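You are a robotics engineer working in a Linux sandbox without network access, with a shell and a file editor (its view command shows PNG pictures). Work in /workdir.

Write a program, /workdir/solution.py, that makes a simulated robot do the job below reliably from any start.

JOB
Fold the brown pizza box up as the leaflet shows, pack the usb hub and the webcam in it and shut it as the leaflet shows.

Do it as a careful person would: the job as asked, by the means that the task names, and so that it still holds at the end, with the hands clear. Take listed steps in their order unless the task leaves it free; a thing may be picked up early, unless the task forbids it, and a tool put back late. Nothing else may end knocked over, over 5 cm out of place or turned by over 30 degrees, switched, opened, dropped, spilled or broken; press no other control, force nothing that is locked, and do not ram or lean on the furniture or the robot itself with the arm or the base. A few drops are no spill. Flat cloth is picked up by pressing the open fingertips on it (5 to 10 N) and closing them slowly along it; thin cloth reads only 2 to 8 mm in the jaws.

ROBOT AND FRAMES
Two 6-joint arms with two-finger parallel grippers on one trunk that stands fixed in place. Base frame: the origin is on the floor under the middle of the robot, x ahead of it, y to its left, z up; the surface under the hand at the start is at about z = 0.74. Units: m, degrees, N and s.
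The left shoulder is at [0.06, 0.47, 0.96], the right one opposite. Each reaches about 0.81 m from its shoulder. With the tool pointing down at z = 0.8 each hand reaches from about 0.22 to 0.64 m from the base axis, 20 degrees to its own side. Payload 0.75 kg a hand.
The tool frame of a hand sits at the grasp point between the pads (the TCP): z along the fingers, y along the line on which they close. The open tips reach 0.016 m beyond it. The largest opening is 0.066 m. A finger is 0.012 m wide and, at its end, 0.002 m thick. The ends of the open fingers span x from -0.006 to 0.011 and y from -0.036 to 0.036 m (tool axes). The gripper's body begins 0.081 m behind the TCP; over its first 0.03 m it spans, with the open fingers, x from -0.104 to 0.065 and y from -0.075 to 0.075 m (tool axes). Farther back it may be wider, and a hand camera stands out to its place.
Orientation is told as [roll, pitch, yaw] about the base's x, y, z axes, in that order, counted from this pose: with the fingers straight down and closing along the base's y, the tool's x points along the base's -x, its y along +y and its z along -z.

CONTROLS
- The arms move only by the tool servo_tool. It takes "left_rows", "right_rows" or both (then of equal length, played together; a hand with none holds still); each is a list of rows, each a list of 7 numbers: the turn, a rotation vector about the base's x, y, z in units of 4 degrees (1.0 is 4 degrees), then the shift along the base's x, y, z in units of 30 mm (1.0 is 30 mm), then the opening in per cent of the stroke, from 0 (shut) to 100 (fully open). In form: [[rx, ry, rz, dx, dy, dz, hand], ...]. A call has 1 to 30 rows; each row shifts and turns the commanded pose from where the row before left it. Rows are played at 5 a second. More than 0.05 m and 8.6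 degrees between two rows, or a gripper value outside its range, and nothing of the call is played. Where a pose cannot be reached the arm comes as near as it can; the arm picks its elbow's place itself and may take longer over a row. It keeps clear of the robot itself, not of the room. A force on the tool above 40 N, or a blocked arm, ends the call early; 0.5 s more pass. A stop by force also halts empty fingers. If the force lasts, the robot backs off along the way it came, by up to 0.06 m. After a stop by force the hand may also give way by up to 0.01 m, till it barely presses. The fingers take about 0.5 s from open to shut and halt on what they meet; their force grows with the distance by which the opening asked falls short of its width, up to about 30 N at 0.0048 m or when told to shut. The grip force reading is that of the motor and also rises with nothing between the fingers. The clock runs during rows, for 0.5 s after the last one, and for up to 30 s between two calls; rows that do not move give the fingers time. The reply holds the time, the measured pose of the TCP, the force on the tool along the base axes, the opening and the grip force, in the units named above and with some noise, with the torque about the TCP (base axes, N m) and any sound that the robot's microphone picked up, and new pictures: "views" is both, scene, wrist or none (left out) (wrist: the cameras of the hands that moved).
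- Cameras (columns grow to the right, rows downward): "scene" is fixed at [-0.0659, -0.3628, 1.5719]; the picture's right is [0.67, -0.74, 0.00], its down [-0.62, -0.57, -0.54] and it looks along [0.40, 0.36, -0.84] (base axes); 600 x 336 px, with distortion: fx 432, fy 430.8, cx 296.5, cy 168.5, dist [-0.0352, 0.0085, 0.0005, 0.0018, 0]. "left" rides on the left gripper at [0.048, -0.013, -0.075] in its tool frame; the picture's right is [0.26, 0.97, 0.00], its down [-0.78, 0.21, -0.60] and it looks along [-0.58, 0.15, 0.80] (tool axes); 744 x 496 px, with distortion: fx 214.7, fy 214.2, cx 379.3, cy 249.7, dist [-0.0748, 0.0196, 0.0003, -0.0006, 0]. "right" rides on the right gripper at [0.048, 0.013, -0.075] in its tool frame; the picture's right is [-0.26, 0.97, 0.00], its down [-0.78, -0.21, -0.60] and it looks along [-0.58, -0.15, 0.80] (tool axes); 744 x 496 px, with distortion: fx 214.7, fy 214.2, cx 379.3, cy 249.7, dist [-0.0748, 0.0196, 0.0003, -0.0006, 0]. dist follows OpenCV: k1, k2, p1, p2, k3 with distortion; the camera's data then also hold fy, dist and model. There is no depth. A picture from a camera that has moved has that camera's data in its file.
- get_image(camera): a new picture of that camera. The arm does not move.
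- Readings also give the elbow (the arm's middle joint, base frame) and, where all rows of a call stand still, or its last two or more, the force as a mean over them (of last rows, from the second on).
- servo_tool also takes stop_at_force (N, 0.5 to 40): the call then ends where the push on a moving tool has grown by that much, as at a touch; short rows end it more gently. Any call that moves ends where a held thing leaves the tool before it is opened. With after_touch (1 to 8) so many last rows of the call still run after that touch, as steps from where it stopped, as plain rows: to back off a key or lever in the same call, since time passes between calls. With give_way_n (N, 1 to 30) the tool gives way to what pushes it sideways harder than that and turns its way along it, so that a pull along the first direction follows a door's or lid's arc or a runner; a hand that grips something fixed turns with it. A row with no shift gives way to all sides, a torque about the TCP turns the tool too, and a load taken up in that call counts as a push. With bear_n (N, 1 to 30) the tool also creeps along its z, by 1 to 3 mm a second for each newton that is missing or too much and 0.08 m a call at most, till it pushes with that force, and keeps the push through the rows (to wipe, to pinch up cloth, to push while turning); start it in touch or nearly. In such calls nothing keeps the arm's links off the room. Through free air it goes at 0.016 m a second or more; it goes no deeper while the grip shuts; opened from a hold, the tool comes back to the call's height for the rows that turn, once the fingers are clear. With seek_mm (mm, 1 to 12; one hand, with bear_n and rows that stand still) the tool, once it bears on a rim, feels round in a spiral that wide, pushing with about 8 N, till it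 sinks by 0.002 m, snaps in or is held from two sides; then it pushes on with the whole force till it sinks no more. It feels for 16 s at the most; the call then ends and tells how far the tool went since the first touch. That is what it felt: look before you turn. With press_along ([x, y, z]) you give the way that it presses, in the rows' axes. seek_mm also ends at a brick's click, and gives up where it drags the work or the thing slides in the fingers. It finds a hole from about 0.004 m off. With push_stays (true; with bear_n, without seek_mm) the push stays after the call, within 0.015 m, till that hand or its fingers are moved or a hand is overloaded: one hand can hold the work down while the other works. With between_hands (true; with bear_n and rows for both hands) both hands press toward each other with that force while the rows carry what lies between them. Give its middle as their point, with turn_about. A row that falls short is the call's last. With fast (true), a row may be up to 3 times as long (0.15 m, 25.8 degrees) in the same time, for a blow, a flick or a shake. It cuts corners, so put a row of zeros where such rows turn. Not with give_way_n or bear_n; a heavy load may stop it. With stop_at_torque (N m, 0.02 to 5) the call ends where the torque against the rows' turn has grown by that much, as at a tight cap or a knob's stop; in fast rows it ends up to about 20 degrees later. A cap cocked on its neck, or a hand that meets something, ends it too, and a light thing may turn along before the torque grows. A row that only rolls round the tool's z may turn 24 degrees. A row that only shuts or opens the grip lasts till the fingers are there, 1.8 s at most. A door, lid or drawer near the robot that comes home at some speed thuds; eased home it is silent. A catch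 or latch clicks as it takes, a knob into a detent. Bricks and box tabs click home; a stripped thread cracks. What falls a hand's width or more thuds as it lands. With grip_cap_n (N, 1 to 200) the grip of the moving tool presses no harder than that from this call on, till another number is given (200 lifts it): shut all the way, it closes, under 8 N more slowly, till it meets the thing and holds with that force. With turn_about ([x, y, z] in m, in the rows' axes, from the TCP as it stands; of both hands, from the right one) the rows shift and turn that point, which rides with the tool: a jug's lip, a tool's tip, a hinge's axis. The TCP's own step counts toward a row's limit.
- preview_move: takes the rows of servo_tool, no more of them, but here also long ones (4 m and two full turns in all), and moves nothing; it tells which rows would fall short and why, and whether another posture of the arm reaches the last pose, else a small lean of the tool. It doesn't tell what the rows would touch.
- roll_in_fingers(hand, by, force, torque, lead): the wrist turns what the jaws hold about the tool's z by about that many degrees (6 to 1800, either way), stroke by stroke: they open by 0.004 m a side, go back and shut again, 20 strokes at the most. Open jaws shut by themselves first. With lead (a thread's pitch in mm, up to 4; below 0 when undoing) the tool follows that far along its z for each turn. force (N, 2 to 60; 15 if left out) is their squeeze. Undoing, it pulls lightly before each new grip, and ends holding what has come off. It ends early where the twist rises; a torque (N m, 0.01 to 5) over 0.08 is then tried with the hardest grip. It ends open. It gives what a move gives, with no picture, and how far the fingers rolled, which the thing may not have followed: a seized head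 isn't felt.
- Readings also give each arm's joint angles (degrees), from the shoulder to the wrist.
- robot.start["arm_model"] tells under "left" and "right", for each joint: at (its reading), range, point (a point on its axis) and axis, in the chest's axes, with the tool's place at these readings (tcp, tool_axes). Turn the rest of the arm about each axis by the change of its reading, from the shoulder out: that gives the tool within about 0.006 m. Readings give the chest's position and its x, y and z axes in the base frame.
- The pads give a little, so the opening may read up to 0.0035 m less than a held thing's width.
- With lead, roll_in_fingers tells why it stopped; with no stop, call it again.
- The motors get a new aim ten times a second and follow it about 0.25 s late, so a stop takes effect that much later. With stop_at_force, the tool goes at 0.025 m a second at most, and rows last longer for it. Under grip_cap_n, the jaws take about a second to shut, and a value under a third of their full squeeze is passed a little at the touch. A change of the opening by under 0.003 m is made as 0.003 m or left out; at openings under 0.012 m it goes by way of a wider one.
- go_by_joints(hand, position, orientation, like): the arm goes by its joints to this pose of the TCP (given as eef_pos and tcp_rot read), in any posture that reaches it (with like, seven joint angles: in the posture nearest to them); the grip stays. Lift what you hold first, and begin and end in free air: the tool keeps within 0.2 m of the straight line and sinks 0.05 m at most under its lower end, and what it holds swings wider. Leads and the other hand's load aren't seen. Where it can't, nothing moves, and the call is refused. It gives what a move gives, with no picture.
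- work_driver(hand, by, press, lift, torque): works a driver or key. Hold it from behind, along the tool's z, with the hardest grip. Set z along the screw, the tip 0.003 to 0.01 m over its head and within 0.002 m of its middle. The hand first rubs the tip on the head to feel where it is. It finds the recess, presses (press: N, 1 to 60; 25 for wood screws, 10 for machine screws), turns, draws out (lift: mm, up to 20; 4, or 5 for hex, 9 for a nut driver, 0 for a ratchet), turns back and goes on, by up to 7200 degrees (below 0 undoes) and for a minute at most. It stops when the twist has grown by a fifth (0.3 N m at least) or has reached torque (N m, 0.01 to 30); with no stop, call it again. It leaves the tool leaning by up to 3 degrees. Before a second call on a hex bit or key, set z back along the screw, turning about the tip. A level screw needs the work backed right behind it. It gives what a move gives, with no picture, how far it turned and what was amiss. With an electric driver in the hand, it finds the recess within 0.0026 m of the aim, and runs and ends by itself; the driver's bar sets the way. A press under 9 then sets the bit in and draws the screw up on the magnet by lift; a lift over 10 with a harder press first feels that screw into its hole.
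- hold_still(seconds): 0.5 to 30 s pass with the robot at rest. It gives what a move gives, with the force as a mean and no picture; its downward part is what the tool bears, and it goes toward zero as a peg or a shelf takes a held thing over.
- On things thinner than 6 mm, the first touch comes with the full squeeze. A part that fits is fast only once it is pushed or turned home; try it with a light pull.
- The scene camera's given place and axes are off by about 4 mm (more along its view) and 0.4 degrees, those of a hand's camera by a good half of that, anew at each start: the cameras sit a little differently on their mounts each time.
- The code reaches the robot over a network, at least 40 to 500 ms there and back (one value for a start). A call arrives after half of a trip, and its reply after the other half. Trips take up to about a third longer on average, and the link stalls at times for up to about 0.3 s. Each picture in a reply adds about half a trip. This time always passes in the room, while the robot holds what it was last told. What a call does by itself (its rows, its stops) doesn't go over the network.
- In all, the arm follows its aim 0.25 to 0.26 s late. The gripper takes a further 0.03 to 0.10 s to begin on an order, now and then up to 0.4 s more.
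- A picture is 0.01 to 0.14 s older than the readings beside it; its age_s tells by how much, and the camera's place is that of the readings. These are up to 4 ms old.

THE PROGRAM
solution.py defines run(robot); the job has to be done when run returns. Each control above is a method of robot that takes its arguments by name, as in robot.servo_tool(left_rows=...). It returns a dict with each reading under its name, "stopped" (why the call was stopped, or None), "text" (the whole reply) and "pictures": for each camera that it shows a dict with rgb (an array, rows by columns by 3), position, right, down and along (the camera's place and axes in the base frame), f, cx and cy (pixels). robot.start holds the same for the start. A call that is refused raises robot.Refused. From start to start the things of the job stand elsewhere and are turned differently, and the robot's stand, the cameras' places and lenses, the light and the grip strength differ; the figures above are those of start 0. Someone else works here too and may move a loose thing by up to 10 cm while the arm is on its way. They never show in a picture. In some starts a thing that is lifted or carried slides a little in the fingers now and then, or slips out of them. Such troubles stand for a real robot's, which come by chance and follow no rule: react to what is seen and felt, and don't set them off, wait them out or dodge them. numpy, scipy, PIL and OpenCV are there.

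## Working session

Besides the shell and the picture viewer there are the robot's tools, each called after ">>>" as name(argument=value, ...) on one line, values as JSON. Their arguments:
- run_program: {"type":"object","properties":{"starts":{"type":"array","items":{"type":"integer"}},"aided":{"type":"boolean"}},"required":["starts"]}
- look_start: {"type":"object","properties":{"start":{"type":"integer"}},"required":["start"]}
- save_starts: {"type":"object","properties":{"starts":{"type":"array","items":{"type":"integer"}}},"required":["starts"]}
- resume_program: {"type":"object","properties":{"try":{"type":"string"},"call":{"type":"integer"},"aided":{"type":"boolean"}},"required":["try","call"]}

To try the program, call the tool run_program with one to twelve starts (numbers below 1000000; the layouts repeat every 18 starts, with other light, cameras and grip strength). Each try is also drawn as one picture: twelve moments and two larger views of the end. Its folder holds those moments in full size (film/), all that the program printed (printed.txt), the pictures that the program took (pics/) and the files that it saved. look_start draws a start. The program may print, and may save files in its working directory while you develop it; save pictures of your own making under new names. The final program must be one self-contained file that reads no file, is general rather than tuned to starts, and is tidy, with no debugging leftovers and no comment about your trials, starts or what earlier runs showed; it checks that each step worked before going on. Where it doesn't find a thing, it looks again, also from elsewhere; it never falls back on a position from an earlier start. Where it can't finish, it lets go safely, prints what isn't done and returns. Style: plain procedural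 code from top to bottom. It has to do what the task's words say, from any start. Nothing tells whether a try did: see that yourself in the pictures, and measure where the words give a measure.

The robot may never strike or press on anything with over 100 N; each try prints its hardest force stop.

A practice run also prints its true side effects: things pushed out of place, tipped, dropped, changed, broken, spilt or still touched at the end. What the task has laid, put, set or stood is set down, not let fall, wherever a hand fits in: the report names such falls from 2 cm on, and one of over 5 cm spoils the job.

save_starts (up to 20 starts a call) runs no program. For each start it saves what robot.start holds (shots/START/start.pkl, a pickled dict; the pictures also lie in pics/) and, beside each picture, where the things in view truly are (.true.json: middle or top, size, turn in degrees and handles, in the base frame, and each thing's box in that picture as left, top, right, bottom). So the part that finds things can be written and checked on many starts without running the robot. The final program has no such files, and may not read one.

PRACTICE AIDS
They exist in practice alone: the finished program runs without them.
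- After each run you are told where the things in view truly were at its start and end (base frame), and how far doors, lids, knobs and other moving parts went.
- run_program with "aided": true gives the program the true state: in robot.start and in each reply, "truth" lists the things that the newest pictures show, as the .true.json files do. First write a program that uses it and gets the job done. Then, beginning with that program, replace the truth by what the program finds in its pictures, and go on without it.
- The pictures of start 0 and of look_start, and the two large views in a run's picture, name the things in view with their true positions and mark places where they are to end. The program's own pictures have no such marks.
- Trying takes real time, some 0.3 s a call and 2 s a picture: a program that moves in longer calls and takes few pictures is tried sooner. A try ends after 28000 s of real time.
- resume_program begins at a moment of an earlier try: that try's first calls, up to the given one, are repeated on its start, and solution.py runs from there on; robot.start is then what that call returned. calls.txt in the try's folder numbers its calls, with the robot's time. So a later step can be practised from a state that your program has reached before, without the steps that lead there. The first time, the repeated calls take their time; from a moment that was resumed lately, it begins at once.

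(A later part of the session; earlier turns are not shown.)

View /workdir/runs/094_start142/film.png

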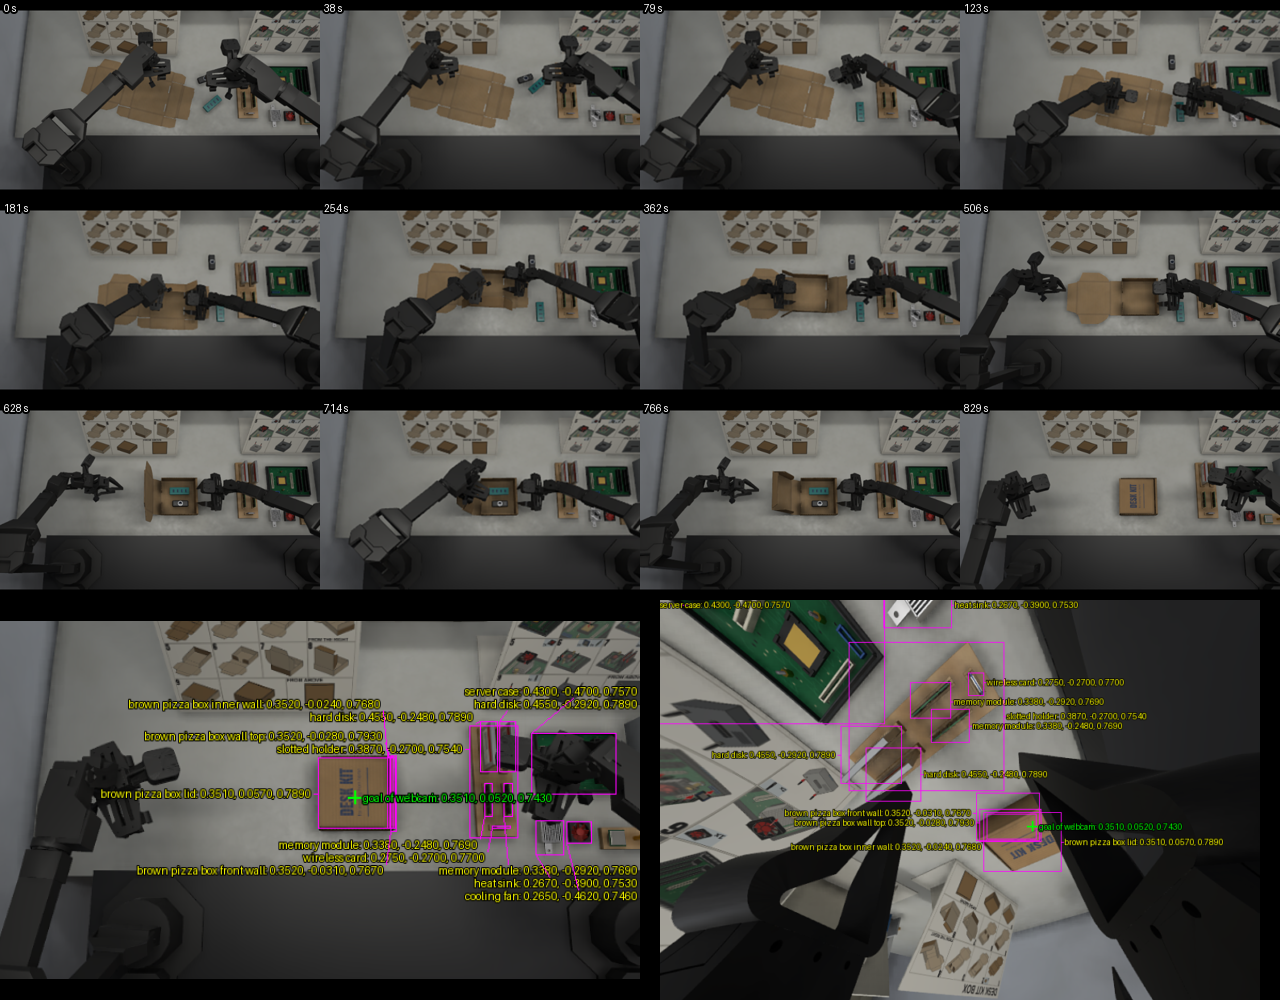

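```bash
cd /workdir/runs; ls 094_start142 094_start142/film; ls 094_start142/pics | wc -l; ls 094_start142/pics | tail -30; head -5 094_start142/calls.txt; cat /workdir/dev2/items.py
```

```text
094_start142:
calls.txt
film
film.png
pics
printed.txt
solution.py

094_start142/film:
00_0s.png
01_38s.png
02_79s.png
03_123s.png
04_181s.png
05_254s.png
06_362s.png
07_506s.png
08_628s.png
09_714s.png
10_766s.png
11_829s.png
258
280_scene.json
280_scene.png
281_left.json
281_left.png
282_right.json
282_right.png
288_left.json
288_left.png
289_right.json
289_right.png
290_scene.json
290_scene.png
292_left.json
292_left.png
293_right.json
293_right.png
294_scene.json
294_scene.png
298_right.json
298_right.png
303_left.json
303_left.png
303_right.json
303_right.png
309_left.json
309_left.png
310_right.json
310_right.png
311_scene.json
311_scene.png
1 5.0 s servo_tool
2 6.3 s servo_tool
3 7.1 s get_image
4 7.8 s get_image
5 9.3 s servo_tool


# ---------------------------------------------------------------- the things to pack

# Length, width and height in m, and the X of each one's place in the box.
ITEMS = {'usb hub': ((0.090, 0.034, 0.017), 27), 'webcam': ((0.074, 0.030, 0.019), -27)}
LOOKOUTS = [(0.36, -0.14, 0.98), (0.49, -0.17, 0.97), (0.30, -0.2, 0.97), (0.38, -0.28, 1.0), (0.33, -0.02, 0.97)]


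def shade(view):
    """How light each pixel is, as a share of the brightest surfaces in its picture."""
    return view['light'] / np.percentile(view['light'], 92)


def likeness(view, name, strict):
    """How much each pixel has this item's colour (+1) or not (-1): teal for the hub, dark grey for the webcam."""
    red, green, blue = np.moveaxis(view['balanced'], -1, 0)
    teal = (np.minimum(green, blue) - red) / (view['light'] + 15)
    if name == 'usb hub':
        like = np.minimum((teal - 0.11 - 0.2 * strict) / 0.07, (blue / (green + 1) - 0.75) / 0.1)
    else:
        like = np.minimum((0.58 - 0.3 * strict - shade(view)) / 0.08, (0.18 - np.maximum(teal, view['tint'] / (view['light'] + 8))) / 0.07)
    return cv2.morphologyEx(np.clip(like, -1, 1).astype(np.float32), cv2.MORPH_CLOSE, np.ones((5, 5))) * view['open']


def footprint(name, spot, margin=0.0):
    """Points that cover an item at this x, y and yaw."""
    length, width, _ = ITEMS[name][0]
    grid = np.array(np.meshgrid(np.linspace(-1, 1, 11) * (length / 2 + margin), np.linspace(-1, 1, 5) * (width / 2 + margin)))
    return grid.reshape(2, -1).T @ yawed(spot[2])[:2, :2].T + spot[:2]


def in_box_frame(points):
    return (points - world.x[:2]) @ yawed(world.x[2])[:2, :2] * 1000


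def floor_under(spot):
    return TABLE + CARD * (np.abs(in_box_frame(np.array(spot[:2]))).max() < 80)


def outline_item(view, like, name, spot):
    """Refines an item's x, y and yaw till its outline holds the most of what looks like it."""
    cam, (length, width, height) = true_camera(view), ITEMS[name][0]
    corners = np.array(block(-length / 2, length / 2, -width / 2, width / 2, 0.001, height - 0.001))

    def misfit(change):
        uv = project(cam, corners @ yawed(spot[2] + change[2]).T + (*(spot[:2] + change[:2] / 1000), floor_under(spot)))
        mask = np.zeros(like.shape, np.uint8)
        cv2.fillConvexPoly(mask, cv2.convexHull(np.round(uv * 16).astype(np.int32)), 255, cv2.LINE_AA, 4)
        return -float(np.vdot(mask, like))
    best = minimize(misfit, np.zeros(3), method='Nelder-Mead', options=dict(initial_simplex=np.r_[np.zeros((1, 3)), 4 * np.eye(3)], maxfev=90))
    return spot + best.x * (0.001, 0.001, 1)


def on_top(view, image, name, spot):
    """An image's values on the top of an item, and how far each of them is from its middle."""
    points = footprint(name, spot, -0.005)
    uv = project(true_camera(view), np.c_[points, np.full(len(points), floor_under(spot) + ITEMS[name][0][2])])
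    return sample(image, uv), np.linalg.norm(points - spot[:2], axis=1)


def has_ring(view, spot):
    """Whether a dark thing at this spot is lighter in its middle, as the webcam is round its lens."""
    light, distance = on_top(view, view['light'], 'webcam', spot)
    return np.percentile(light[distance < 0.016], 80) > 1.15 * np.median(light[distance >= 0.016]) + 6


def stands_out(view, spot):
    """Whether a dark thing at this spot has much lighter ground along both of its sides, as a shadow has not."""
    sides = footprint('webcam', spot, 0.013).reshape(5, 11, 2)[[0, -1], 2:-2].reshape(-1, 2)
    ground = sample(view['light'], project(true_camera(view), np.c_[sides, np.full(len(sides), floor_under(spot) + 0.01)]))
    return np.median(ground.reshape(2, -1), axis=1).min() > 1.5 * np.median(on_top(view, view['light'], 'webcam', spot)[0])


def patches(view, like, name, bridge):
    """The patches with an item's colour that have about its size, with gaps bridged: how badly each fits, and its x, y and yaw."""
    step, (length, width, height) = 0.002, ITEMS[name][0]
    flat = (table_map(view, like, TABLE + 0.6 * height, step) > 0.2).astype(np.uint8)
    flat = cv2.morphologyEx(cv2.morphologyEx(flat, cv2.MORPH_CLOSE, np.ones((bridge, bridge))), cv2.MORPH_OPEN, np.ones((3, 3)))
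    for patch in cv2.findContours(flat, cv2.RETR_LIST, cv2.CHAIN_APPROX_NONE)[0]:
        corners = cv2.boxPoints(cv2.minAreaRect(patch))[:, ::-1] * step - (0, 0.5)
        short, long = sorted(np.diff(corners[:3], axis=0), key=np.linalg.norm)
        size = np.array([np.linalg.norm(long) / length, np.linalg.norm(short) / width])
        x, y = corners.mean(0)
        filled = cv2.contourArea(patch) * step ** 2 / max(size.prod() * length * width, 1e-9)
        if 0.8 < size[0] < 1.4 and 0.7 < size[1] < 1.8 and filled > 0.65 and 0.16 < x < 0.72 and abs(y) < 0.42:
            yield np.abs(size - 1.05).sum() - 2 * filled, np.array([x, y, math.degrees(math.atan2(long[1], long[0]))])


def spot_item(view, name, near=None):
    """Where a picture shows an item, as x, y and yaw, or None. Where it is expected, glare or shadow may hide a good part of it."""
    maps = [likeness(view, name, strict) for strict in (0, 0.5, 1)]
    found = [(misfit + bridge, spot, like) for like in maps for bridge in (5, 15) for misfit, spot in patches(view, like, name, bridge)]
    for _, spot, like in sorted(found, key=lambda patch: patch[0]) + [(0, near, maps[0])] * (near is not None):
        spot = outline_item(view, like, name, spot)
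        expected = near is not None and np.linalg.norm(spot[:2] - near[:2]) < 0.04
        if np.mean(on_top(view, like, name, spot)[0] > 0) > 0.5:
            if name == 'usb hub' or has_ring(view, spot) or expected and stands_out(view, spot):
                return spot
    return None


def find_item(name):
    """Looks for an item with the right hand's camera from one place after another, and with the scene camera."""
    for lookout in LOOKOUTS:
        hover('right', lookout, (1, 0, 0), see=True)
        for camera in ('right', 'scene'):
            spot = spot_item(views_of(camera)[0], name, world.items.get(name) if camera == 'right' else None)
            if spot is not None:
                world.items[name] = spot
                return
    raise Trouble('the %s is not to be seen' % name)


def clears_platform(tip, R):
    points = tip + (np.concatenate(hand_parts(STROKE)) - TIP) @ R.T
    return np.max(points[:, ::2] - PLATFORM, axis=1).min() > 0.012


def grasp_at(spot, hold):
    """The station for an item at a spot; hold is the hand's lean along it and across it, and a turn by 0 or 180 degrees."""
    lean, slant, flip = hold
    R = yawed(spot[2] + flip) @ axes_of((*np.tan(np.radians([lean, slant])), -1), (1, 0, 0))
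    return dict(tip=np.array([*spot[:2], floor_under(spot) + 0.004 + 0.016 * abs(math.tan(math.radians(slant)))]), axes=R)


def can_reach(station):
    postures = [posture_for('right', station['tip'] + lift * UP, station['axes']) for lift in (0, 0.08)]
    return clears_platform(station['tip'], station['axes']) and all(q is not None and q[2] > 0.45 and abs(q[5]) < 2.9 for q in postures)


def choose_hold(spot, goal):
    """The most upright hold that works for taking an item and for setting it down, with the mount away from the shoulder if it can be."""
    outward = heading(spot[2]) @ (spot[:2] - rig.arms['right'].points[1, :2]) > 0
    for slant, lean, flip in itertools.product((0, 7, -7, 14, -14, 20, -20), (10, 22), (0, 180) if outward else (180, 0)):
        if can_reach(grasp_at(spot, (lean, slant, flip))) and can_reach(grasp_at(goal, (lean, slant, 0))):
            return lean, slant, flip
    return None


def draw_within_reach(name):
    """Presses on an item that lies where it cannot be gripped, and draws it away from the platform or toward the right shoulder."""
    spot, height = world.items[name], ITEMS[name][0][2]
    way = np.r_[(1, 0) if spot[0] < 0.3 else rig.arms['right'].points[1, :2] - spot[:2], 0]
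    way = way / np.linalg.norm(way)
    end = spot[:2] + 0.018 * heading(spot[2]) * np.sign(heading(spot[2]) @ way[:2])
    station = next(filter(can_reach, (dict(tip=np.r_[end, TABLE + height], axes=axes_of(-UP - lean * way, -way)) for lean in (0.6, 0.8))), None)
    if station is None:
        raise Trouble('the %s lies out of reach' % name)
    approach('right', dict(station, shift=0.06 * UP), 0, back=0)
    go_free('right', [dict(station, shift=0.012 * UP)], 0.08)
    go('right', [station, dict(force=-9 * UP, rows=3), dict(shift=0.045 * way, force=4 * way - 9 * UP), dict(rows=2)], 0.04)
    withdraw('right')
    find_item(name)


def pick(name, goal):
    """Takes an item with the right hand, looking again on the way down. Gives the hold, or None if it missed."""
    width, steady = ITEMS[name][0][1] * 1000, 0
    for _ in range(10):
        spot = world.items[name]
        hold = choose_hold(spot, goal)
        if hold is None:
            draw_within_reach(name)
            steady = 0
            continue
        station = grasp_at(spot, hold)
        above = UP * (0.035 if steady else 0.085)
        rise = UP * max(0, TABLE + above[2] - aimed_tip('right')[0][2])
        go_free('right', [dict(shift=rise), dict(station, shift=above, swing=True, grip=width + 24)], see=True)
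        seen = spot_item(views_of('right')[0], name, spot)
        if seen is None:
            go_free('right', [dict(shift=0.05 * UP)])
            find_item(name)
        else:
            world.items[name] = seen
        steady = (steady + 1) * (seen is not None and np.linalg.norm(seen[:2] - spot[:2]) < (0.006 if steady else 0.02))
        if steady == 2:
            station = grasp_at((*seen[:2], spot[2] + (seen[2] - spot[2] + 90) % 180 - 90), hold)
            go('right', [dict(station, shift=0.022 * UP), station, dict(rows=1)], 0.05)
            go('right', [dict(grip=0), dict(rows=3)], grip_cap_n=15)
            return hold if 12 < opening('right') < width + 5 else None
    raise Trouble('the %s does not stay in its place' % name)


def let_go():
    go_free('right', [dict(grip=max(opening('right') + 12, 30), rows=3), dict(shift=0.03 * UP, speed=0.06), dict(shift=0.055 * UP)],
            grip_cap_n=200, see=True)


def bring(name, goal, there):
    """Carries an item to a spot and sets it down, till a look shows that it is there; goal is a function of the estimate."""
    for _ in range(5):
        if there(world.items[name]):
            return
        hold = pick(name, goal())
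        if hold is not None:
            station = grasp_at(goal(), (*hold[:2], 0))
            height = 0.07 if floor_under(goal()) > TABLE else 0.035
            go_free('right', [dict(shift=0.015 * UP, speed=0.05), dict(shift=(height - 0.015) * UP), dict(station, shift=height * UP, swing=True)], see=True)
            if opening('right') > 12:
                look('right')
                go_free('right', [dict(grasp_at(goal(), (*hold[:2], 0)), shift=0.022 * UP)], 0.08)
            if opening('right') > 12:
                go('right', [grasp_at(goal(), (*hold[:2], 0)), dict(rows=1)], 0.04)
        let_go()
        seen = spot_item(look('right')[0], name, world.items[name] if hold is None else goal())
        if seen is None:
            find_item(name)
        else:
            world.items[name] = seen
    if not there(world.items[name]):
        raise Trouble('the %s could not be moved' % name)


def in_the_way(name, spot):
    """Whether an item lies where the blank will be slid, or where the right hand works before it."""
    points, via = footprint(name, spot, 0.012), turning_spot(SPOTS['side+'])
    for x, y, yaw in [*np.linspace(world.x[BOX], via, 5), *np.linspace(via, SPOTS['side+'], 4), SPOTS['side-'], SPOTS['front']]:
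        local = (points - (x, y)) @ yawed(yaw)[:2, :2]
        if np.any(label_at(*local.T) >= 0):
            return True
    return bool(np.any((np.abs(local[:, 0] - 0.01) < 0.03) & (local[:, 1] > -0.23)))


def free_spot(name):
    """The roomiest spot near by on the bare table where an item is not in the way."""
    bare = 0
    for lookout in LOOKOUTS[:3]:
        hover('right', lookout, (1, 0, 0), see=True)
        view = views_of('right')[0]
        bare = np.maximum(bare, table_map(view, ((shade(view) > 0.6) & (np.ptp(view['balanced'], axis=2) < 0.15 * view['light'])) * view['open']))
    bare = cv2.medianBlur((bare > 0.5).astype(np.uint8), 3)

    def cells(points):
        return np.round((points + (0, 0.5)) / 0.004).astype(np.int32)
    cv2.fillConvexPoly(bare, cv2.convexHull(cells(footprint(name, world.items[name], 0.016))[:, ::-1].copy()), 1)
    room = cv2.distanceTransform(bare, cv2.DIST_L2, 5) * 0.004
    spots = [np.array([x, y, 0]) for x in np.arange(0.28, 0.53, 0.01) for y in np.arange(-0.27, -0.11, 0.01)]
    choices = [(min(room[tuple(cells(footprint(name, s)).T)].min(), 0.035) + 0.05 * s[1], k) for k, s in enumerate(spots)
               if not in_the_way(name, s + (0, 0.008, 0))]
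    if not choices or max(choices)[0] < 0:
        raise Trouble('there is no room for the %s' % name)
    return spots[max(choices)[1]]


def make_room():
    for name in ITEMS:
        find_item(name)
    for name in sorted(ITEMS, key=lambda name: world.items[name][1]):
        if in_the_way(name, world.items[name]):
            goal = free_spot(name)
            bring(name, lambda: goal, lambda spot: not in_the_way(name, spot))


def packed(name, spot):
    """Whether an item lies in the box, clear of the wings, the flap and the other item's place."""
    x, y = in_box_frame(footprint(name, spot)).T
    x = x * np.sign(ITEMS[name][1])
    return x.min() > -2 and x.max() < 66 and y.min() > -63 and y.max() < 70


def pack():
    park('left')
    for name, (_, x) in ITEMS.items():
        find_item(name)
        bring(name, lambda: np.array([*at(x, -3, 0)[:2], world.x[2] + 90]), lambda spot: packed(name, spot))
```

```bash
cd /workdir/runs; cat > /tmp/sheet.py <<'E'
import sys,glob,os
from PIL import Image, ImageDraw
runs=sorted(glob.glob('/workdir/runs/%s_start*'%sys.argv[1]))
W,H=300,220
sheet=Image.new('RGB',(W*6,H*((len(runs)+2)//3)))
for i,r in enumerate(runs):
    fs=sorted(glob.glob(r+'/film/*.png'))
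    for j,f in enumerate((fs[-2],fs[-1])):
        im=Image.open(f).convert('RGB'); w,h=im.size
        c=im.crop((int(w*.36),int(h*.26),int(w*.74),int(h*.26+w*.38*H/W))).resize((W,H),Image.LANCZOS)
        ImageDraw.Draw(c).text((3,3),r.split('start')[-1]+' '+os.path.basename(f),fill=(255,255,0))
        sheet.paste(c,((i%3*2+j)*W,i//3*H))
sheet.save('/workdir/my/sheet_%s.png'%sys.argv[1])
E
python3 /tmp/sheet.py 094
```

```text
(no output)
```

View /workdir/my/sheet_094.png

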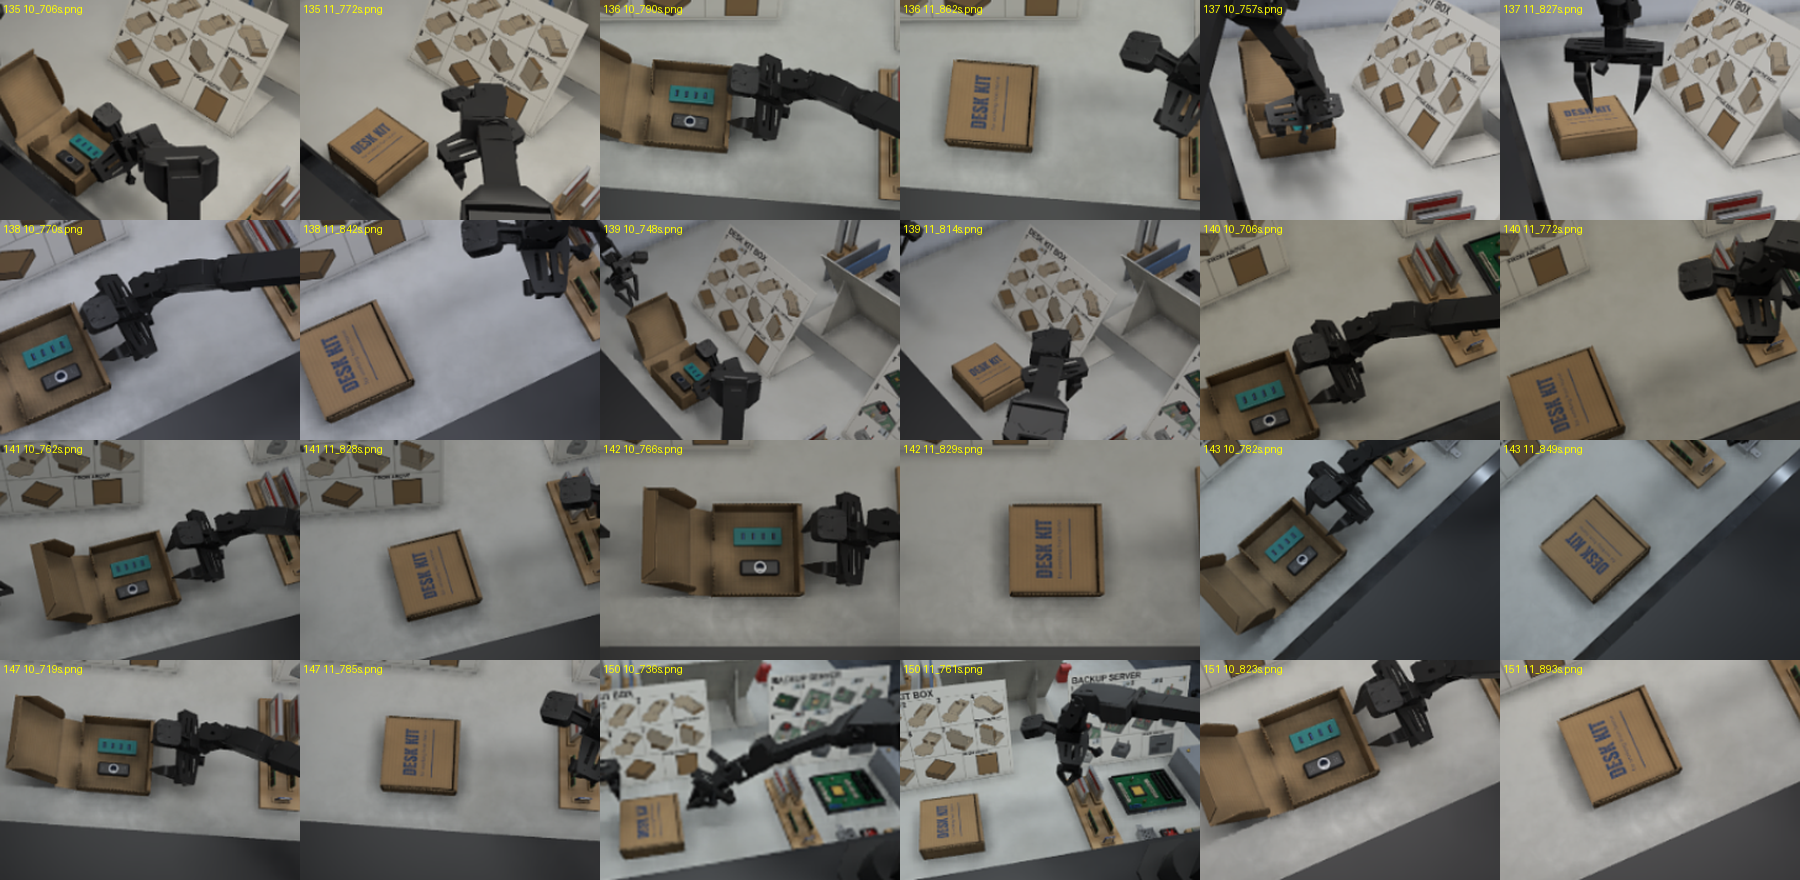

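```bash
cd /workdir/runs; python3 - <<'E'
import glob,os
from PIL import Image, ImageDraw
sheet=Image.new('RGB',(496*3,331*2))
for i,s in enumerate((137,150)):
    fs=sorted(glob.glob('094_start%d/pics/*_right.png'%s))
    for j,k in enumerate((-14,-9,-6)):
        im=Image.open(fs[k]).convert('RGB').resize((496,331)); ImageDraw.Draw(im).text((3,3),'%d %s'%(s,os.path.basename(fs[k])),fill=(255,255,0))
        sheet.paste(im,(j*496,i*331))
sheet.save('/workdir/my/two_094.png')
E
```

```text
(no output)
```

View /workdir/my/two_094.png

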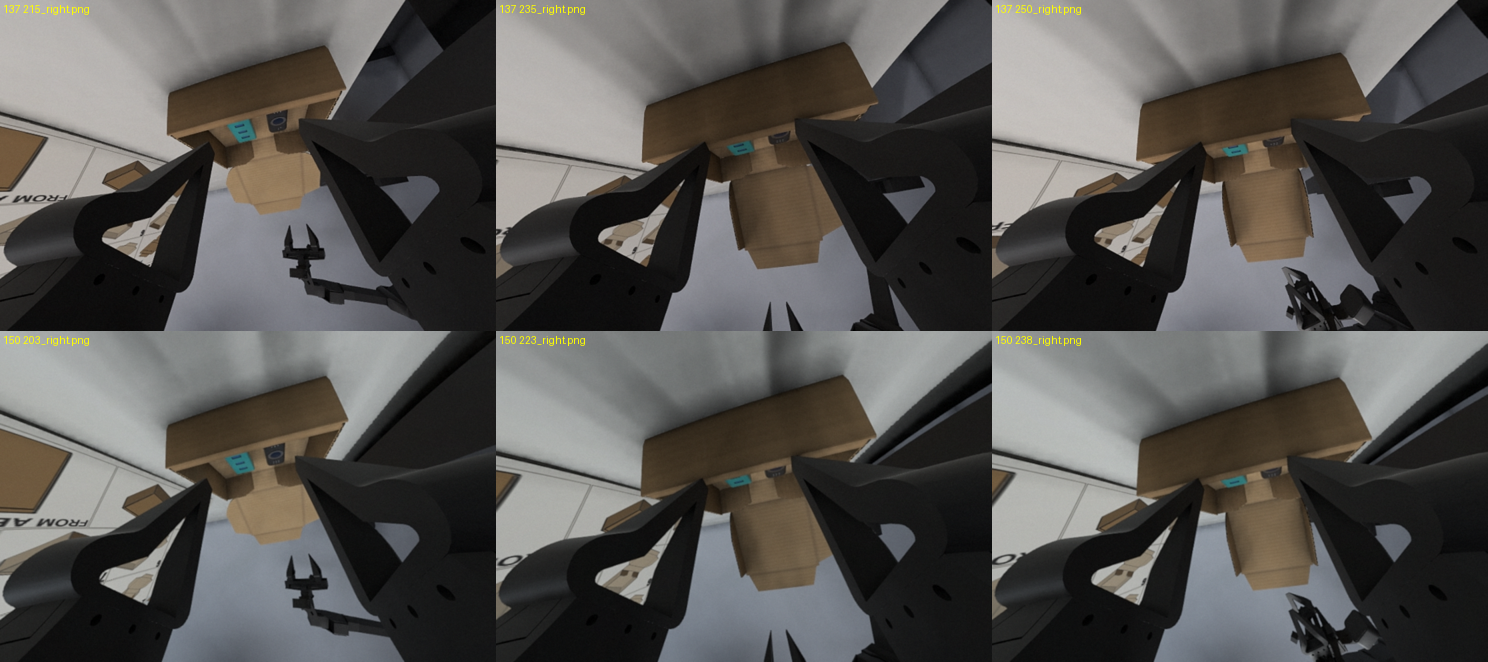

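>>> run_program(starts=[144,145,146,148,149,152,1003,2026,31337,47110,500005,999983])

```text
start 144: the program ran to its end; ended at 735 s after 230 calls; force stops 0; side effects: none; picture: runs/095_start144/film.png
truly, at the start (base frame, m): brown pizza box middle [0.353, 0.105, 0.741], turned -13.0 degrees; usb hub middle [0.315, -0.263, 0.748], turned 147.0 degrees; brown pizza box inside top [0.353, 0.106, 0.743], turned -13.0 degrees; webcam middle [0.358, -0.188, 0.749], turned -3.0 degrees; hard disk middle [0.405, -0.348, 0.789], turned -90.0 degrees; hard disk middle [0.405, -0.392, 0.789], turned -90.0 degrees; memory module middle [0.288, -0.348, 0.769], turned -90.0 degrees; slotted holder middle [0.337, -0.37, 0.754], turned -90.0 degrees; brown pizza box front wall middle [0.329, 0.0, 0.741], turned to -0.0 degrees (shut 90.0, open 0.0); leaflet middle [0.598, -0.02, 0.873], turned -96.0 degrees; memory module middle [0.288, -0.392, 0.769], turned -90.0 degrees; brown pizza box left side middle [0.248, 0.128, 0.741], turned to -0.0 degrees (shut 90.0, open 0.0); brown pizza box right front ear middle [0.433, -0.024, 0.741], turned to -0.0 degrees (shut 90.0, open 0.0); brown pizza box right side middle [0.457, 0.081, 0.741], turned to -0.0 degrees (shut 90.0, open 0.0); brown pizza box inner wall middle [0.316, -0.056, 0.741], turned to -0.0 degrees (shut 90.0, open 0.0); brown pizza box wall top middle [0.323, -0.028, 0.741], turned to -0.0 degrees (shut 90.0, open 0.0)
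truly, at the end (base frame, m): brown pizza box inside top [0.353, 0.046, 0.743], turned 0.0 degrees; hard disk middle [0.405, -0.348, 0.789], turned -90.0 degrees; memory module middle [0.288, -0.348, 0.769], turned -90.0 degrees; hard disk middle [0.405, -0.392, 0.789], turned -90.0 degrees; memory module middle [0.288, -0.392, 0.769], turned -90.0 degrees; wireless card middle [0.225, -0.37, 0.77], turned -90.0 degrees; slotted holder middle [0.337, -0.37, 0.754], turned -90.0 degrees; brown pizza box wall top middle [0.352, -0.034, 0.793], turned to 81.8 degrees (shut 90.0, open 0.0); brown pizza box front wall middle [0.352, -0.038, 0.767], turned to 89.5 degrees (shut 90.0, open 0.0); brown pizza box left front ear middle [0.3, -0.034, 0.767], turned to 89.6 degrees (shut 90.0, open 0.0); brown pizza box inner wall middle [0.352, -0.031, 0.768], turned to 97.3 degrees (shut 90.0, open 0.0); brown pizza box lid flap middle [0.352, -0.026, 0.771], turned to 87.1 degrees (shut 90.0, open 0.0); heat sink middle [0.217, -0.49, 0.753], turned -90.0 degrees; brown pizza box lid middle [0.353, 0.051, 0.792], turned to 92.6 degrees (shut 90.0, open 0.0); brown pizza box left lid wing middle [0.277, 0.049, 0.773], turned to 91.4 degrees (shut 90.0, open 0.0); brown pizza box left side middle [0.271, 0.045, 0.767], turned to 89.7 degrees (shut 90.0, open 0.0)
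truly, parts that move: brown pizza box front wall turns from 90 (shut) to 0 (open) degrees: -0 at the start, -0.3 to 90.5 on the way, 89.5 at the end; brown pizza box left side turns from 90 (shut) to 0 (open) degrees: -0 at the start, -0 to 152 on the way, 89.7 at the end; brown pizza box right front ear turns from 90 (shut) to 0 (open) degrees: -0 at the start, -46.2 to 160.1 on the way, 89.6 at the end; brown pizza box right side turns from 90 (shut) to 0 (open) degrees: -0 at the start, -0 to 151.2 on the way, 89.7 at the end; brown pizza box inner wall turns from 90 (shut) to 0 (open) degrees: -0 at the start, -0 to 110.5 on the way, 97.3 at the end; brown pizza box wall top turns from 90 (shut) to 0 (open) degrees: -0 at the start, -0.2 to 98.2 on the way, 81.8 at the end; brown pizza box back wall turns from 90 (shut) to 0 (open) degrees: -0 at the start, -0.2 to 90.6 on the way, 87.6 at the end; brown pizza box left front ear turns from 90 (shut) to 0 (open) degrees: -0 at the start, -49.5 to 160.4 on the way, 89.6 at the end
The box is folded, packed and shut.

start 145: the program ran to its end; ended at 800 s after 255 calls; force stops 0; side effects: none; picture: runs/095_start145/film.png
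truly, at the start (base frame, m): brown pizza box middle [0.391, 0.166, 0.741], turned -5.0 degrees; usb hub middle [0.425, -0.124, 0.748], turned -62.0 degrees; brown pizza box inside top [0.391, 0.168, 0.743], turned -5.0 degrees; webcam middle [0.338, -0.114, 0.749], turned -91.0 degrees; brown pizza box back wall middle [0.4, 0.273, 0.741], turned to -0.0 degrees (shut 90.0, open 0.0); brown pizza box inner wall middle [0.376, 0.002, 0.741], turned to -0.0 degrees (shut 90.0, open 0.0); brown pizza box lid middle [0.409, 0.374, 0.741], turned to 0.0 degrees (shut 90.0, open 0.0); brown pizza box right back ear middle [0.507, 0.263, 0.741], turned to 0.0 degrees (shut 90.0, open 0.0); brown pizza box right lid wing middle [0.506, 0.369, 0.741], turned to 0.0 degrees (shut 90.0, open 0.0); brown pizza box wall top middle [0.379, 0.03, 0.741], turned to -0.0 degrees (shut 90.0, open 0.0); brown pizza box front wall middle [0.381, 0.059, 0.741], turned to -0.0 degrees (shut 90.0, open 0.0); brown pizza box left lid wing middle [0.313, 0.386, 0.741], turned to 0.0 degrees (shut 90.0, open 0.0); brown pizza box left back ear middle [0.293, 0.282, 0.741], turned to 0.0 degrees (shut 90.0, open 0.0); brown pizza box left front ear middle [0.275, 0.068, 0.741], turned to -0.0 degrees (shut 90.0, open 0.0); brown pizza box lid flap middle [0.418, 0.471, 0.741], turned to 0.0 degrees (shut 90.0, open 0.0); brown pizza box right side middle [0.497, 0.157, 0.741], turned to -0.0 degrees (shut 90.0, open 0.0)
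truly, at the end (base frame, m): brown pizza box inside top [0.358, 0.056, 0.743], turned 1.0 degrees; memory module middle [0.338, -0.298, 0.769], turned -90.0 degrees; wireless card middle [0.275, -0.32, 0.77], turned -90.0 degrees; memory module middle [0.338, -0.342, 0.769], turned -90.0 degrees; hard disk middle [0.455, -0.298, 0.789], turned -90.0 degrees; hard disk middle [0.455, -0.342, 0.789], turned -90.0 degrees; slotted holder middle [0.387, -0.32, 0.754], turned -90.0 degrees; brown pizza box wall top middle [0.359, -0.024, 0.793], turned to 81.4 degrees (shut 90.0, open 0.0); brown pizza box front wall middle [0.359, -0.028, 0.767], turned to 89.5 degrees (shut 90.0, open 0.0); brown pizza box left front ear middle [0.307, -0.025, 0.767], turned to 89.6 degrees (shut 90.0, open 0.0); brown pizza box inner wall middle [0.359, -0.021, 0.768], turned to 97.7 degrees (shut 90.0, open 0.0); brown pizza box lid flap middle [0.359, -0.016, 0.772], turned to 87.4 degrees (shut 90.0, open 0.0); heat sink middle [0.267, -0.44, 0.753], turned -90.0 degrees; brown pizza box lid middle [0.358, 0.061, 0.793], turned to 92.2 degrees (shut 90.0, open 0.0); brown pizza box left lid wing middle [0.282, 0.057, 0.773], turned to 92.1 degrees (shut 90.0, open 0.0); brown pizza box left side middle [0.277, 0.053, 0.767], turned to 89.7 degrees (shut 90.0, open 0.0)
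truly, parts that move: brown pizza box back wall turns from 90 (shut) to 0 (open) degrees: -0 at the start, -0.3 to 90.6 on the way, 87.5 at the end; brown pizza box inner wall turns from 90 (shut) to 0 (open) degrees: -0 at the start, -0 to 110.4 on the way, 97.7 at the end; brown pizza box lid turns from 90 (shut) to 0 (open) degrees: 0 at the start, -2.3 to 92.2 on the way, 92.2 at the end; brown pizza box right back ear turns from 90 (shut) to 0 (open) degrees: 0 at the start, -54.7 to 161.4 on the way, 90 at the end; brown pizza box right lid wing turns from 90 (shut) to 0 (open) degrees: 0 at the start, -0.3 to 153.1 on the way, 91.4 at the end; brown pizza box wall top turns from 90 (shut) to 0 (open) degrees: -0 at the start, -0.1 to 97.8 on the way, 81.4 at the end; brown pizza box front wall turns from 90 (shut) to 0 (open) degrees: -0 at the start, -0.2 to 90.5 on the way, 89.5 at the end; brown pizza box left lid wing turns from 90 (shut) to 0 (open) degrees: 0 at the start, 0 to 154.5 on the way, 92.1 at the end
The box is folded, packed and shut.

start 146: the program ran to its end; ended at 847 s after 264 calls; force stops 0; side effects: none; picture: runs/095_start146/film.png
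truly, at the start (base frame, m): brown pizza box middle [0.356, 0.144, 0.741], turned 30.0 degrees; usb hub middle [0.488, -0.127, 0.748], turned 148.0 degrees; brown pizza box inside top [0.355, 0.145, 0.743], turned 30.0 degrees; webcam middle [0.314, -0.104, 0.749], turned -5.0 degrees; brown pizza box left side middle [0.263, 0.09, 0.741], turned to 0.0 degrees (shut 90.0, open 0.0); brown pizza box back wall middle [0.302, 0.237, 0.741], turned to -0.0 degrees (shut 90.0, open 0.0); brown pizza box left back ear middle [0.21, 0.183, 0.741], turned to 0.0 degrees (shut 90.0, open 0.0); brown pizza box left front ear middle [0.316, -0.003, 0.741], turned to -0.0 degrees (shut 90.0, open 0.0); brown pizza box front wall middle [0.409, 0.051, 0.741], turned to -0.0 degrees (shut 90.0, open 0.0); brown pizza box right side middle [0.449, 0.197, 0.741], turned to -0.0 degrees (shut 90.0, open 0.0); brown pizza box right back ear middle [0.395, 0.29, 0.741], turned to 0.0 degrees (shut 90.0, open 0.0); brown pizza box wall top middle [0.424, 0.026, 0.741], turned to -0.0 degrees (shut 90.0, open 0.0); wireless card middle [0.325, -0.32, 0.77], turned -90.0 degrees; memory module middle [0.388, -0.298, 0.769], turned -90.0 degrees; brown pizza box right front ear middle [0.502, 0.104, 0.741], turned to -0.0 degrees (shut 90.0, open 0.0); brown pizza box inner wall middle [0.438, 0.001, 0.741], turned to -0.0 degrees (shut 90.0, open 0.0)
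truly, at the end (base frame, m): brown pizza box inside top [0.358, 0.054, 0.743], turned 2.0 degrees; wireless card middle [0.325, -0.32, 0.77], turned -90.0 degrees; memory module middle [0.388, -0.298, 0.769], turned -90.0 degrees; memory module middle [0.388, -0.342, 0.769], turned -90.0 degrees; hard disk middle [0.505, -0.298, 0.789], turned -90.0 degrees; slotted holder middle [0.437, -0.32, 0.754], turned -90.0 degrees; hard disk middle [0.505, -0.342, 0.789], turned -90.0 degrees; brown pizza box wall top middle [0.36, -0.026, 0.793], turned to 87.2 degrees (shut 90.0, open 0.0); brown pizza box front wall middle [0.36, -0.03, 0.767], turned to 89.4 degrees (shut 90.0, open 0.0); brown pizza box lid flap middle [0.36, -0.018, 0.773], turned to 87.6 degrees (shut 90.0, open 0.0); heat sink middle [0.317, -0.44, 0.753], turned -90.0 degrees; brown pizza box inner wall middle [0.36, -0.023, 0.768], turned to 92.0 degrees (shut 90.0, open 0.0); brown pizza box lid middle [0.358, 0.059, 0.793], turned to 92.0 degrees (shut 90.0, open 0.0); cooling fan middle [0.315, -0.512, 0.746], turned -90.0 degrees; brown pizza box left lid wing middle [0.282, 0.054, 0.773], turned to 91.7 degrees (shut 90.0, open 0.0); brown pizza box left side middle [0.276, 0.05, 0.767], turned to 89.6 degrees (shut 90.0, open 0.0)
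truly, parts that move: brown pizza box left side turns from 90 (shut) to 0 (open) degrees: 0 at the start, 0 to 147.4 on the way, 89.6 at the end; brown pizza box back wall turns from 90 (shut) to 0 (open) degrees: -0 at the start, -0.2 to 90.5 on the way, 87.5 at the end; brown pizza box left back ear turns from 90 (shut) to 0 (open) degrees: 0 at the start, -30.3 to 166 on the way, 89.9 at the end; brown pizza box left front ear turns from 90 (shut) to 0 (open) degrees: -0 at the start, -30.4 to 162.3 on the way, 89.6 at the end; brown pizza box front wall turns from 90 (shut) to 0 (open) degrees: -0 at the start, -0.2 to 90.5 on the way, 89.4 at the end; brown pizza box right side turns from 90 (shut) to 0 (open) degrees: -0 at the start, -0 to 155.7 on the way, 90.4 at the end; brown pizza box right back ear turns from 90 (shut) to 0 (open) degrees: 0 at the start, -61.8 to 161.8 on the way, 90.1 at the end; brown pizza box wall top turns from 90 (shut) to 0 (open) degrees: -0 at the start, -0.3 to 98.2 on the way, 87.2 at the end
The box is folded, packed and shut.

start 148: the program ran to its end; ended at 895 s after 249 calls; force stops 0; side effects: none; picture: runs/095_start148/film.png
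truly, at the start (base frame, m): brown pizza box middle [0.371, 0.121, 0.741], turned -11.0 degrees; usb hub middle [0.552, -0.225, 0.748], turned 70.0 degrees; brown pizza box inside top [0.371, 0.123, 0.743], turned -11.0 degrees; webcam middle [0.439, -0.227, 0.749], turned 26.0 degrees; brown pizza box left side middle [0.266, 0.141, 0.741], turned to -0.0 degrees (shut 90.0, open 0.0); memory module middle [0.388, -0.348, 0.769], turned -90.0 degrees; brown pizza box left back ear middle [0.286, 0.246, 0.741], turned to 0.0 degrees (shut 90.0, open 0.0); brown pizza box back wall middle [0.391, 0.226, 0.741], turned to -0.0 degrees (shut 90.0, open 0.0); brown pizza box left front ear middle [0.245, 0.036, 0.741], turned to -0.0 degrees (shut 90.0, open 0.0); brown pizza box front wall middle [0.35, 0.016, 0.741], turned to -0.0 degrees (shut 90.0, open 0.0); wireless card middle [0.325, -0.37, 0.77], turned -90.0 degrees; hard disk middle [0.505, -0.348, 0.789], turned -90.0 degrees; brown pizza box wall top middle [0.345, -0.013, 0.741], turned to -0.0 degrees (shut 90.0, open 0.0); memory module middle [0.388, -0.392, 0.769], turned -90.0 degrees; brown pizza box right side middle [0.476, 0.101, 0.741], turned to -0.0 degrees (shut 90.0, open 0.0); brown pizza box inner wall middle [0.34, -0.041, 0.741], turned to -0.0 degrees (shut 90.0, open 0.0)
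truly, at the end (base frame, m): brown pizza box inside top [0.344, 0.056, 0.743], turned 2.0 degrees; wireless card middle [0.325, -0.37, 0.77], turned -90.0 degrees; memory module middle [0.388, -0.348, 0.769], turned -90.0 degrees; memory module middle [0.388, -0.392, 0.769], turned -90.0 degrees; hard disk middle [0.505, -0.348, 0.789], turned -90.0 degrees; brown pizza box wall top middle [0.348, -0.024, 0.793], turned to 82.0 degrees (shut 90.0, open 0.0); slotted holder middle [0.437, -0.37, 0.754], turned -90.0 degrees; brown pizza box front wall middle [0.348, -0.028, 0.767], turned to 89.5 degrees (shut 90.0, open 0.0); brown pizza box left front ear middle [0.296, -0.027, 0.767], turned to 89.6 degrees (shut 90.0, open 0.0); hard disk middle [0.505, -0.392, 0.789], turned -90.0 degrees; brown pizza box inner wall middle [0.348, -0.021, 0.768], turned to 97.1 degrees (shut 90.0, open 0.0); brown pizza box lid flap middle [0.347, -0.016, 0.765], turned to 85.0 degrees (shut 90.0, open 0.0); heat sink middle [0.317, -0.49, 0.753], turned -90.0 degrees; brown pizza box lid middle [0.344, 0.061, 0.789], turned to 94.8 degrees (shut 90.0, open 0.0); brown pizza box left side middle [0.263, 0.051, 0.767], turned to 89.7 degrees (shut 90.0, open 0.0); brown pizza box left lid wing middle [0.268, 0.055, 0.769], turned to 92.0 degrees (shut 90.0, open 0.0)
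truly, parts that move: brown pizza box left side turns from 90 (shut) to 0 (open) degrees: -0 at the start, -0 to 152.4 on the way, 89.7 at the end; brown pizza box left back ear turns from 90 (shut) to 0 (open) degrees: 0 at the start, -50.8 to 164.9 on the way, 89.6 at the end; brown pizza box back wall turns from 90 (shut) to 0 (open) degrees: -0 at the start, -0.4 to 90.6 on the way, 87.7 at the end; brown pizza box left front ear turns from 90 (shut) to 0 (open) degrees: -0 at the start, -50.8 to 162.3 on the way, 89.6 at the end; brown pizza box front wall turns from 90 (shut) to 0 (open) degrees: -0 at the start, -0.3 to 90.5 on the way, 89.5 at the end; brown pizza box wall top turns from 90 (shut) to 0 (open) degrees: -0 at the start, -0.1 to 97.9 on the way, 82 at the end; brown pizza box right side turns from 90 (shut) to 0 (open) degrees: -0 at the start, -0 to 154.8 on the way, 90.7 at the end; brown pizza box inner wall turns from 90 (shut) to 0 (open) degrees: -0 at the start, -0 to 110 on the way, 97.1 at the end
The box is folded, packed and shut.

start 149: the program ran to its end; ended at 812 s after 259 calls; force stops 0; side effects: none; picture: runs/095_start149/film.png
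truly, at the start (base frame, m): brown pizza box middle [0.435, 0.238, 0.741], turned -20.0 degrees; usb hub middle [0.498, -0.037, 0.748], turned -140.0 degrees; brown pizza box inside top [0.436, 0.24, 0.743], turned -20.0 degrees; webcam middle [0.294, -0.046, 0.749], turned -152.0 degrees; brown pizza box left lid wing middle [0.416, 0.471, 0.741], turned to 0.0 degrees (shut 90.0, open 0.0); brown pizza box left back ear middle [0.371, 0.375, 0.741], turned to 0.0 degrees (shut 90.0, open 0.0); brown pizza box lid middle [0.506, 0.435, 0.741], turned to 0.0 degrees (shut 90.0, open 0.0); brown pizza box back wall middle [0.471, 0.339, 0.741], turned to -0.0 degrees (shut 90.0, open 0.0); brown pizza box inner wall middle [0.38, 0.083, 0.741], turned to -0.0 degrees (shut 90.0, open 0.0); brown pizza box lid flap middle [0.539, 0.527, 0.741], turned to 0.0 degrees (shut 90.0, open 0.0); brown pizza box left side middle [0.334, 0.274, 0.741], turned to -0.0 degrees (shut 90.0, open 0.0); brown pizza box right lid wing middle [0.598, 0.406, 0.741], turned to 0.0 degrees (shut 90.0, open 0.0); brown pizza box wall top middle [0.389, 0.11, 0.741], turned to -0.0 degrees (shut 90.0, open 0.0); memory module middle [0.388, -0.248, 0.769], turned -90.0 degrees; brown pizza box right back ear middle [0.572, 0.303, 0.741], turned to 0.0 degrees (shut 90.0, open 0.0); brown pizza box front wall middle [0.399, 0.137, 0.741], turned to -0.0 degrees (shut 90.0, open 0.0)
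truly, at the end (base frame, m): brown pizza box inside top [0.357, 0.061, 0.743], turned -1.0 degrees; wireless card middle [0.325, -0.27, 0.77], turned -90.0 degrees; memory module middle [0.388, -0.248, 0.769], turned -90.0 degrees; memory module middle [0.388, -0.292, 0.769], turned -90.0 degrees; slotted holder middle [0.438, -0.27, 0.754], turned -90.0 degrees; hard disk middle [0.505, -0.248, 0.789], turned -90.0 degrees; hard disk middle [0.505, -0.292, 0.789], turned -90.0 degrees; heat sink middle [0.317, -0.39, 0.753], turned -90.0 degrees; brown pizza box wall top middle [0.356, -0.019, 0.793], turned to 85.6 degrees (shut 90.0, open 0.0); brown pizza box front wall middle [0.356, -0.023, 0.767], turned to 89.5 degrees (shut 90.0, open 0.0); brown pizza box inner wall middle [0.356, -0.016, 0.768], turned to 93.5 degrees (shut 90.0, open 0.0); brown pizza box lid flap middle [0.356, -0.011, 0.768], turned to 86.1 degrees (shut 90.0, open 0.0); cooling fan middle [0.315, -0.462, 0.746], turned -90.0 degrees; brown pizza box lid middle [0.358, 0.066, 0.791], turned to 93.7 degrees (shut 90.0, open 0.0); server case middle [0.48, -0.47, 0.757], turned -90.0 degrees; brown pizza box left side middle [0.276, 0.061, 0.767], turned to 89.7 degrees (shut 90.0, open 0.0)
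truly, parts that move: brown pizza box left lid wing turns from 90 (shut) to 0 (open) degrees: 0 at the start, 0 to 155.1 on the way, 92.4 at the end; brown pizza box left back ear turns from 90 (shut) to 0 (open) degrees: 0 at the start, -50.6 to 164.8 on the way, 90.5 at the end; brown pizza box lid turns from 90 (shut) to 0 (open) degrees: 0 at the start, -2.2 to 93.7 on the way, 93.7 at the end; brown pizza box back wall turns from 90 (shut) to 0 (open) degrees: -0 at the start, -0.4 to 90.6 on the way, 87.7 at the end; brown pizza box inner wall turns from 90 (shut) to 0 (open) degrees: -0 at the start, -0.1 to 109.9 on the way, 93.5 at the end; brown pizza box lid flap turns from 90 (shut) to 0 (open) degrees: 0 at the start, -14.6 to 116.2 on the way, 86.1 at the end; brown pizza box left side turns from 90 (shut) to 0 (open) degrees: -0 at the start, -0 to 152.3 on the way, 89.7 at the end; brown pizza box right lid wing turns from 90 (shut) to 0 (open) degrees: 0 at the start, -0.2 to 154.2 on the way, 91.9 at the end
The box is folded, packed and shut.

start 152: the program ran to its end; ended at 773 s after 229 calls; force stops 0; side effects: none; picture: runs/095_start152/film.png
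truly, at the start (base frame, m): brown pizza box middle [0.382, 0.075, 0.741], turned 6.0 degrees; usb hub middle [0.496, -0.224, 0.748], turned -167.0 degrees; brown pizza box inside top [0.381, 0.077, 0.743], turned 6.0 degrees; webcam middle [0.332, -0.21, 0.749], turned -74.0 degrees; brown pizza box left side middle [0.275, 0.064, 0.741], turned to -0.0 degrees (shut 90.0, open 0.0); brown pizza box front wall middle [0.393, -0.031, 0.741], turned to -0.0 degrees (shut 90.0, open 0.0); brown pizza box left front ear middle [0.287, -0.043, 0.741], turned to -0.0 degrees (shut 90.0, open 0.0); brown pizza box wall top middle [0.396, -0.06, 0.741], turned to -0.0 degrees (shut 90.0, open 0.0); brown pizza box back wall middle [0.37, 0.182, 0.741], turned to -0.0 degrees (shut 90.0, open 0.0); brown pizza box inner wall middle [0.399, -0.088, 0.741], turned to -0.0 degrees (shut 90.0, open 0.0); brown pizza box right side middle [0.488, 0.087, 0.741], turned to -0.0 degrees (shut 90.0, open 0.0); brown pizza box left back ear middle [0.264, 0.17, 0.741], turned to 0.0 degrees (shut 90.0, open 0.0); wireless card middle [0.375, -0.32, 0.77], turned -90.0 degrees; memory module middle [0.438, -0.298, 0.769], turned -90.0 degrees; brown pizza box right front ear middle [0.499, -0.02, 0.741], turned to -0.0 degrees (shut 90.0, open 0.0); memory module middle [0.438, -0.342, 0.769], turned -90.0 degrees
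truly, at the end (base frame, m): brown pizza box inside top [0.354, 0.047, 0.743], turned 1.0 degrees; wireless card middle [0.375, -0.32, 0.77], turned -90.0 degrees; memory module middle [0.438, -0.298, 0.769], turned -90.0 degrees; memory module middle [0.438, -0.342, 0.769], turned -90.0 degrees; brown pizza box wall top middle [0.355, -0.033, 0.793], turned to 88.2 degrees (shut 90.0, open 0.0); slotted holder middle [0.487, -0.32, 0.754], turned -90.0 degrees; brown pizza box front wall middle [0.355, -0.036, 0.767], turned to 89.4 degrees (shut 90.0, open 0.0); brown pizza box inner wall middle [0.355, -0.029, 0.768], turned to 91.0 degrees (shut 90.0, open 0.0); brown pizza box lid flap middle [0.355, -0.025, 0.772], turned to 87.5 degrees (shut 90.0, open 0.0); heat sink middle [0.367, -0.44, 0.753], turned -90.0 degrees; hard disk middle [0.555, -0.298, 0.789], turned -90.0 degrees; hard disk middle [0.555, -0.342, 0.789], turned -90.0 degrees; brown pizza box lid middle [0.354, 0.053, 0.793], turned to 92.2 degrees (shut 90.0, open 0.0); cooling fan middle [0.365, -0.512, 0.746], turned -90.0 degrees; brown pizza box left lid wing middle [0.278, 0.049, 0.773], turned to 92.2 degrees (shut 90.0, open 0.0); brown pizza box left side middle [0.272, 0.045, 0.767], turned to 89.6 degrees (shut 90.0, open 0.0)
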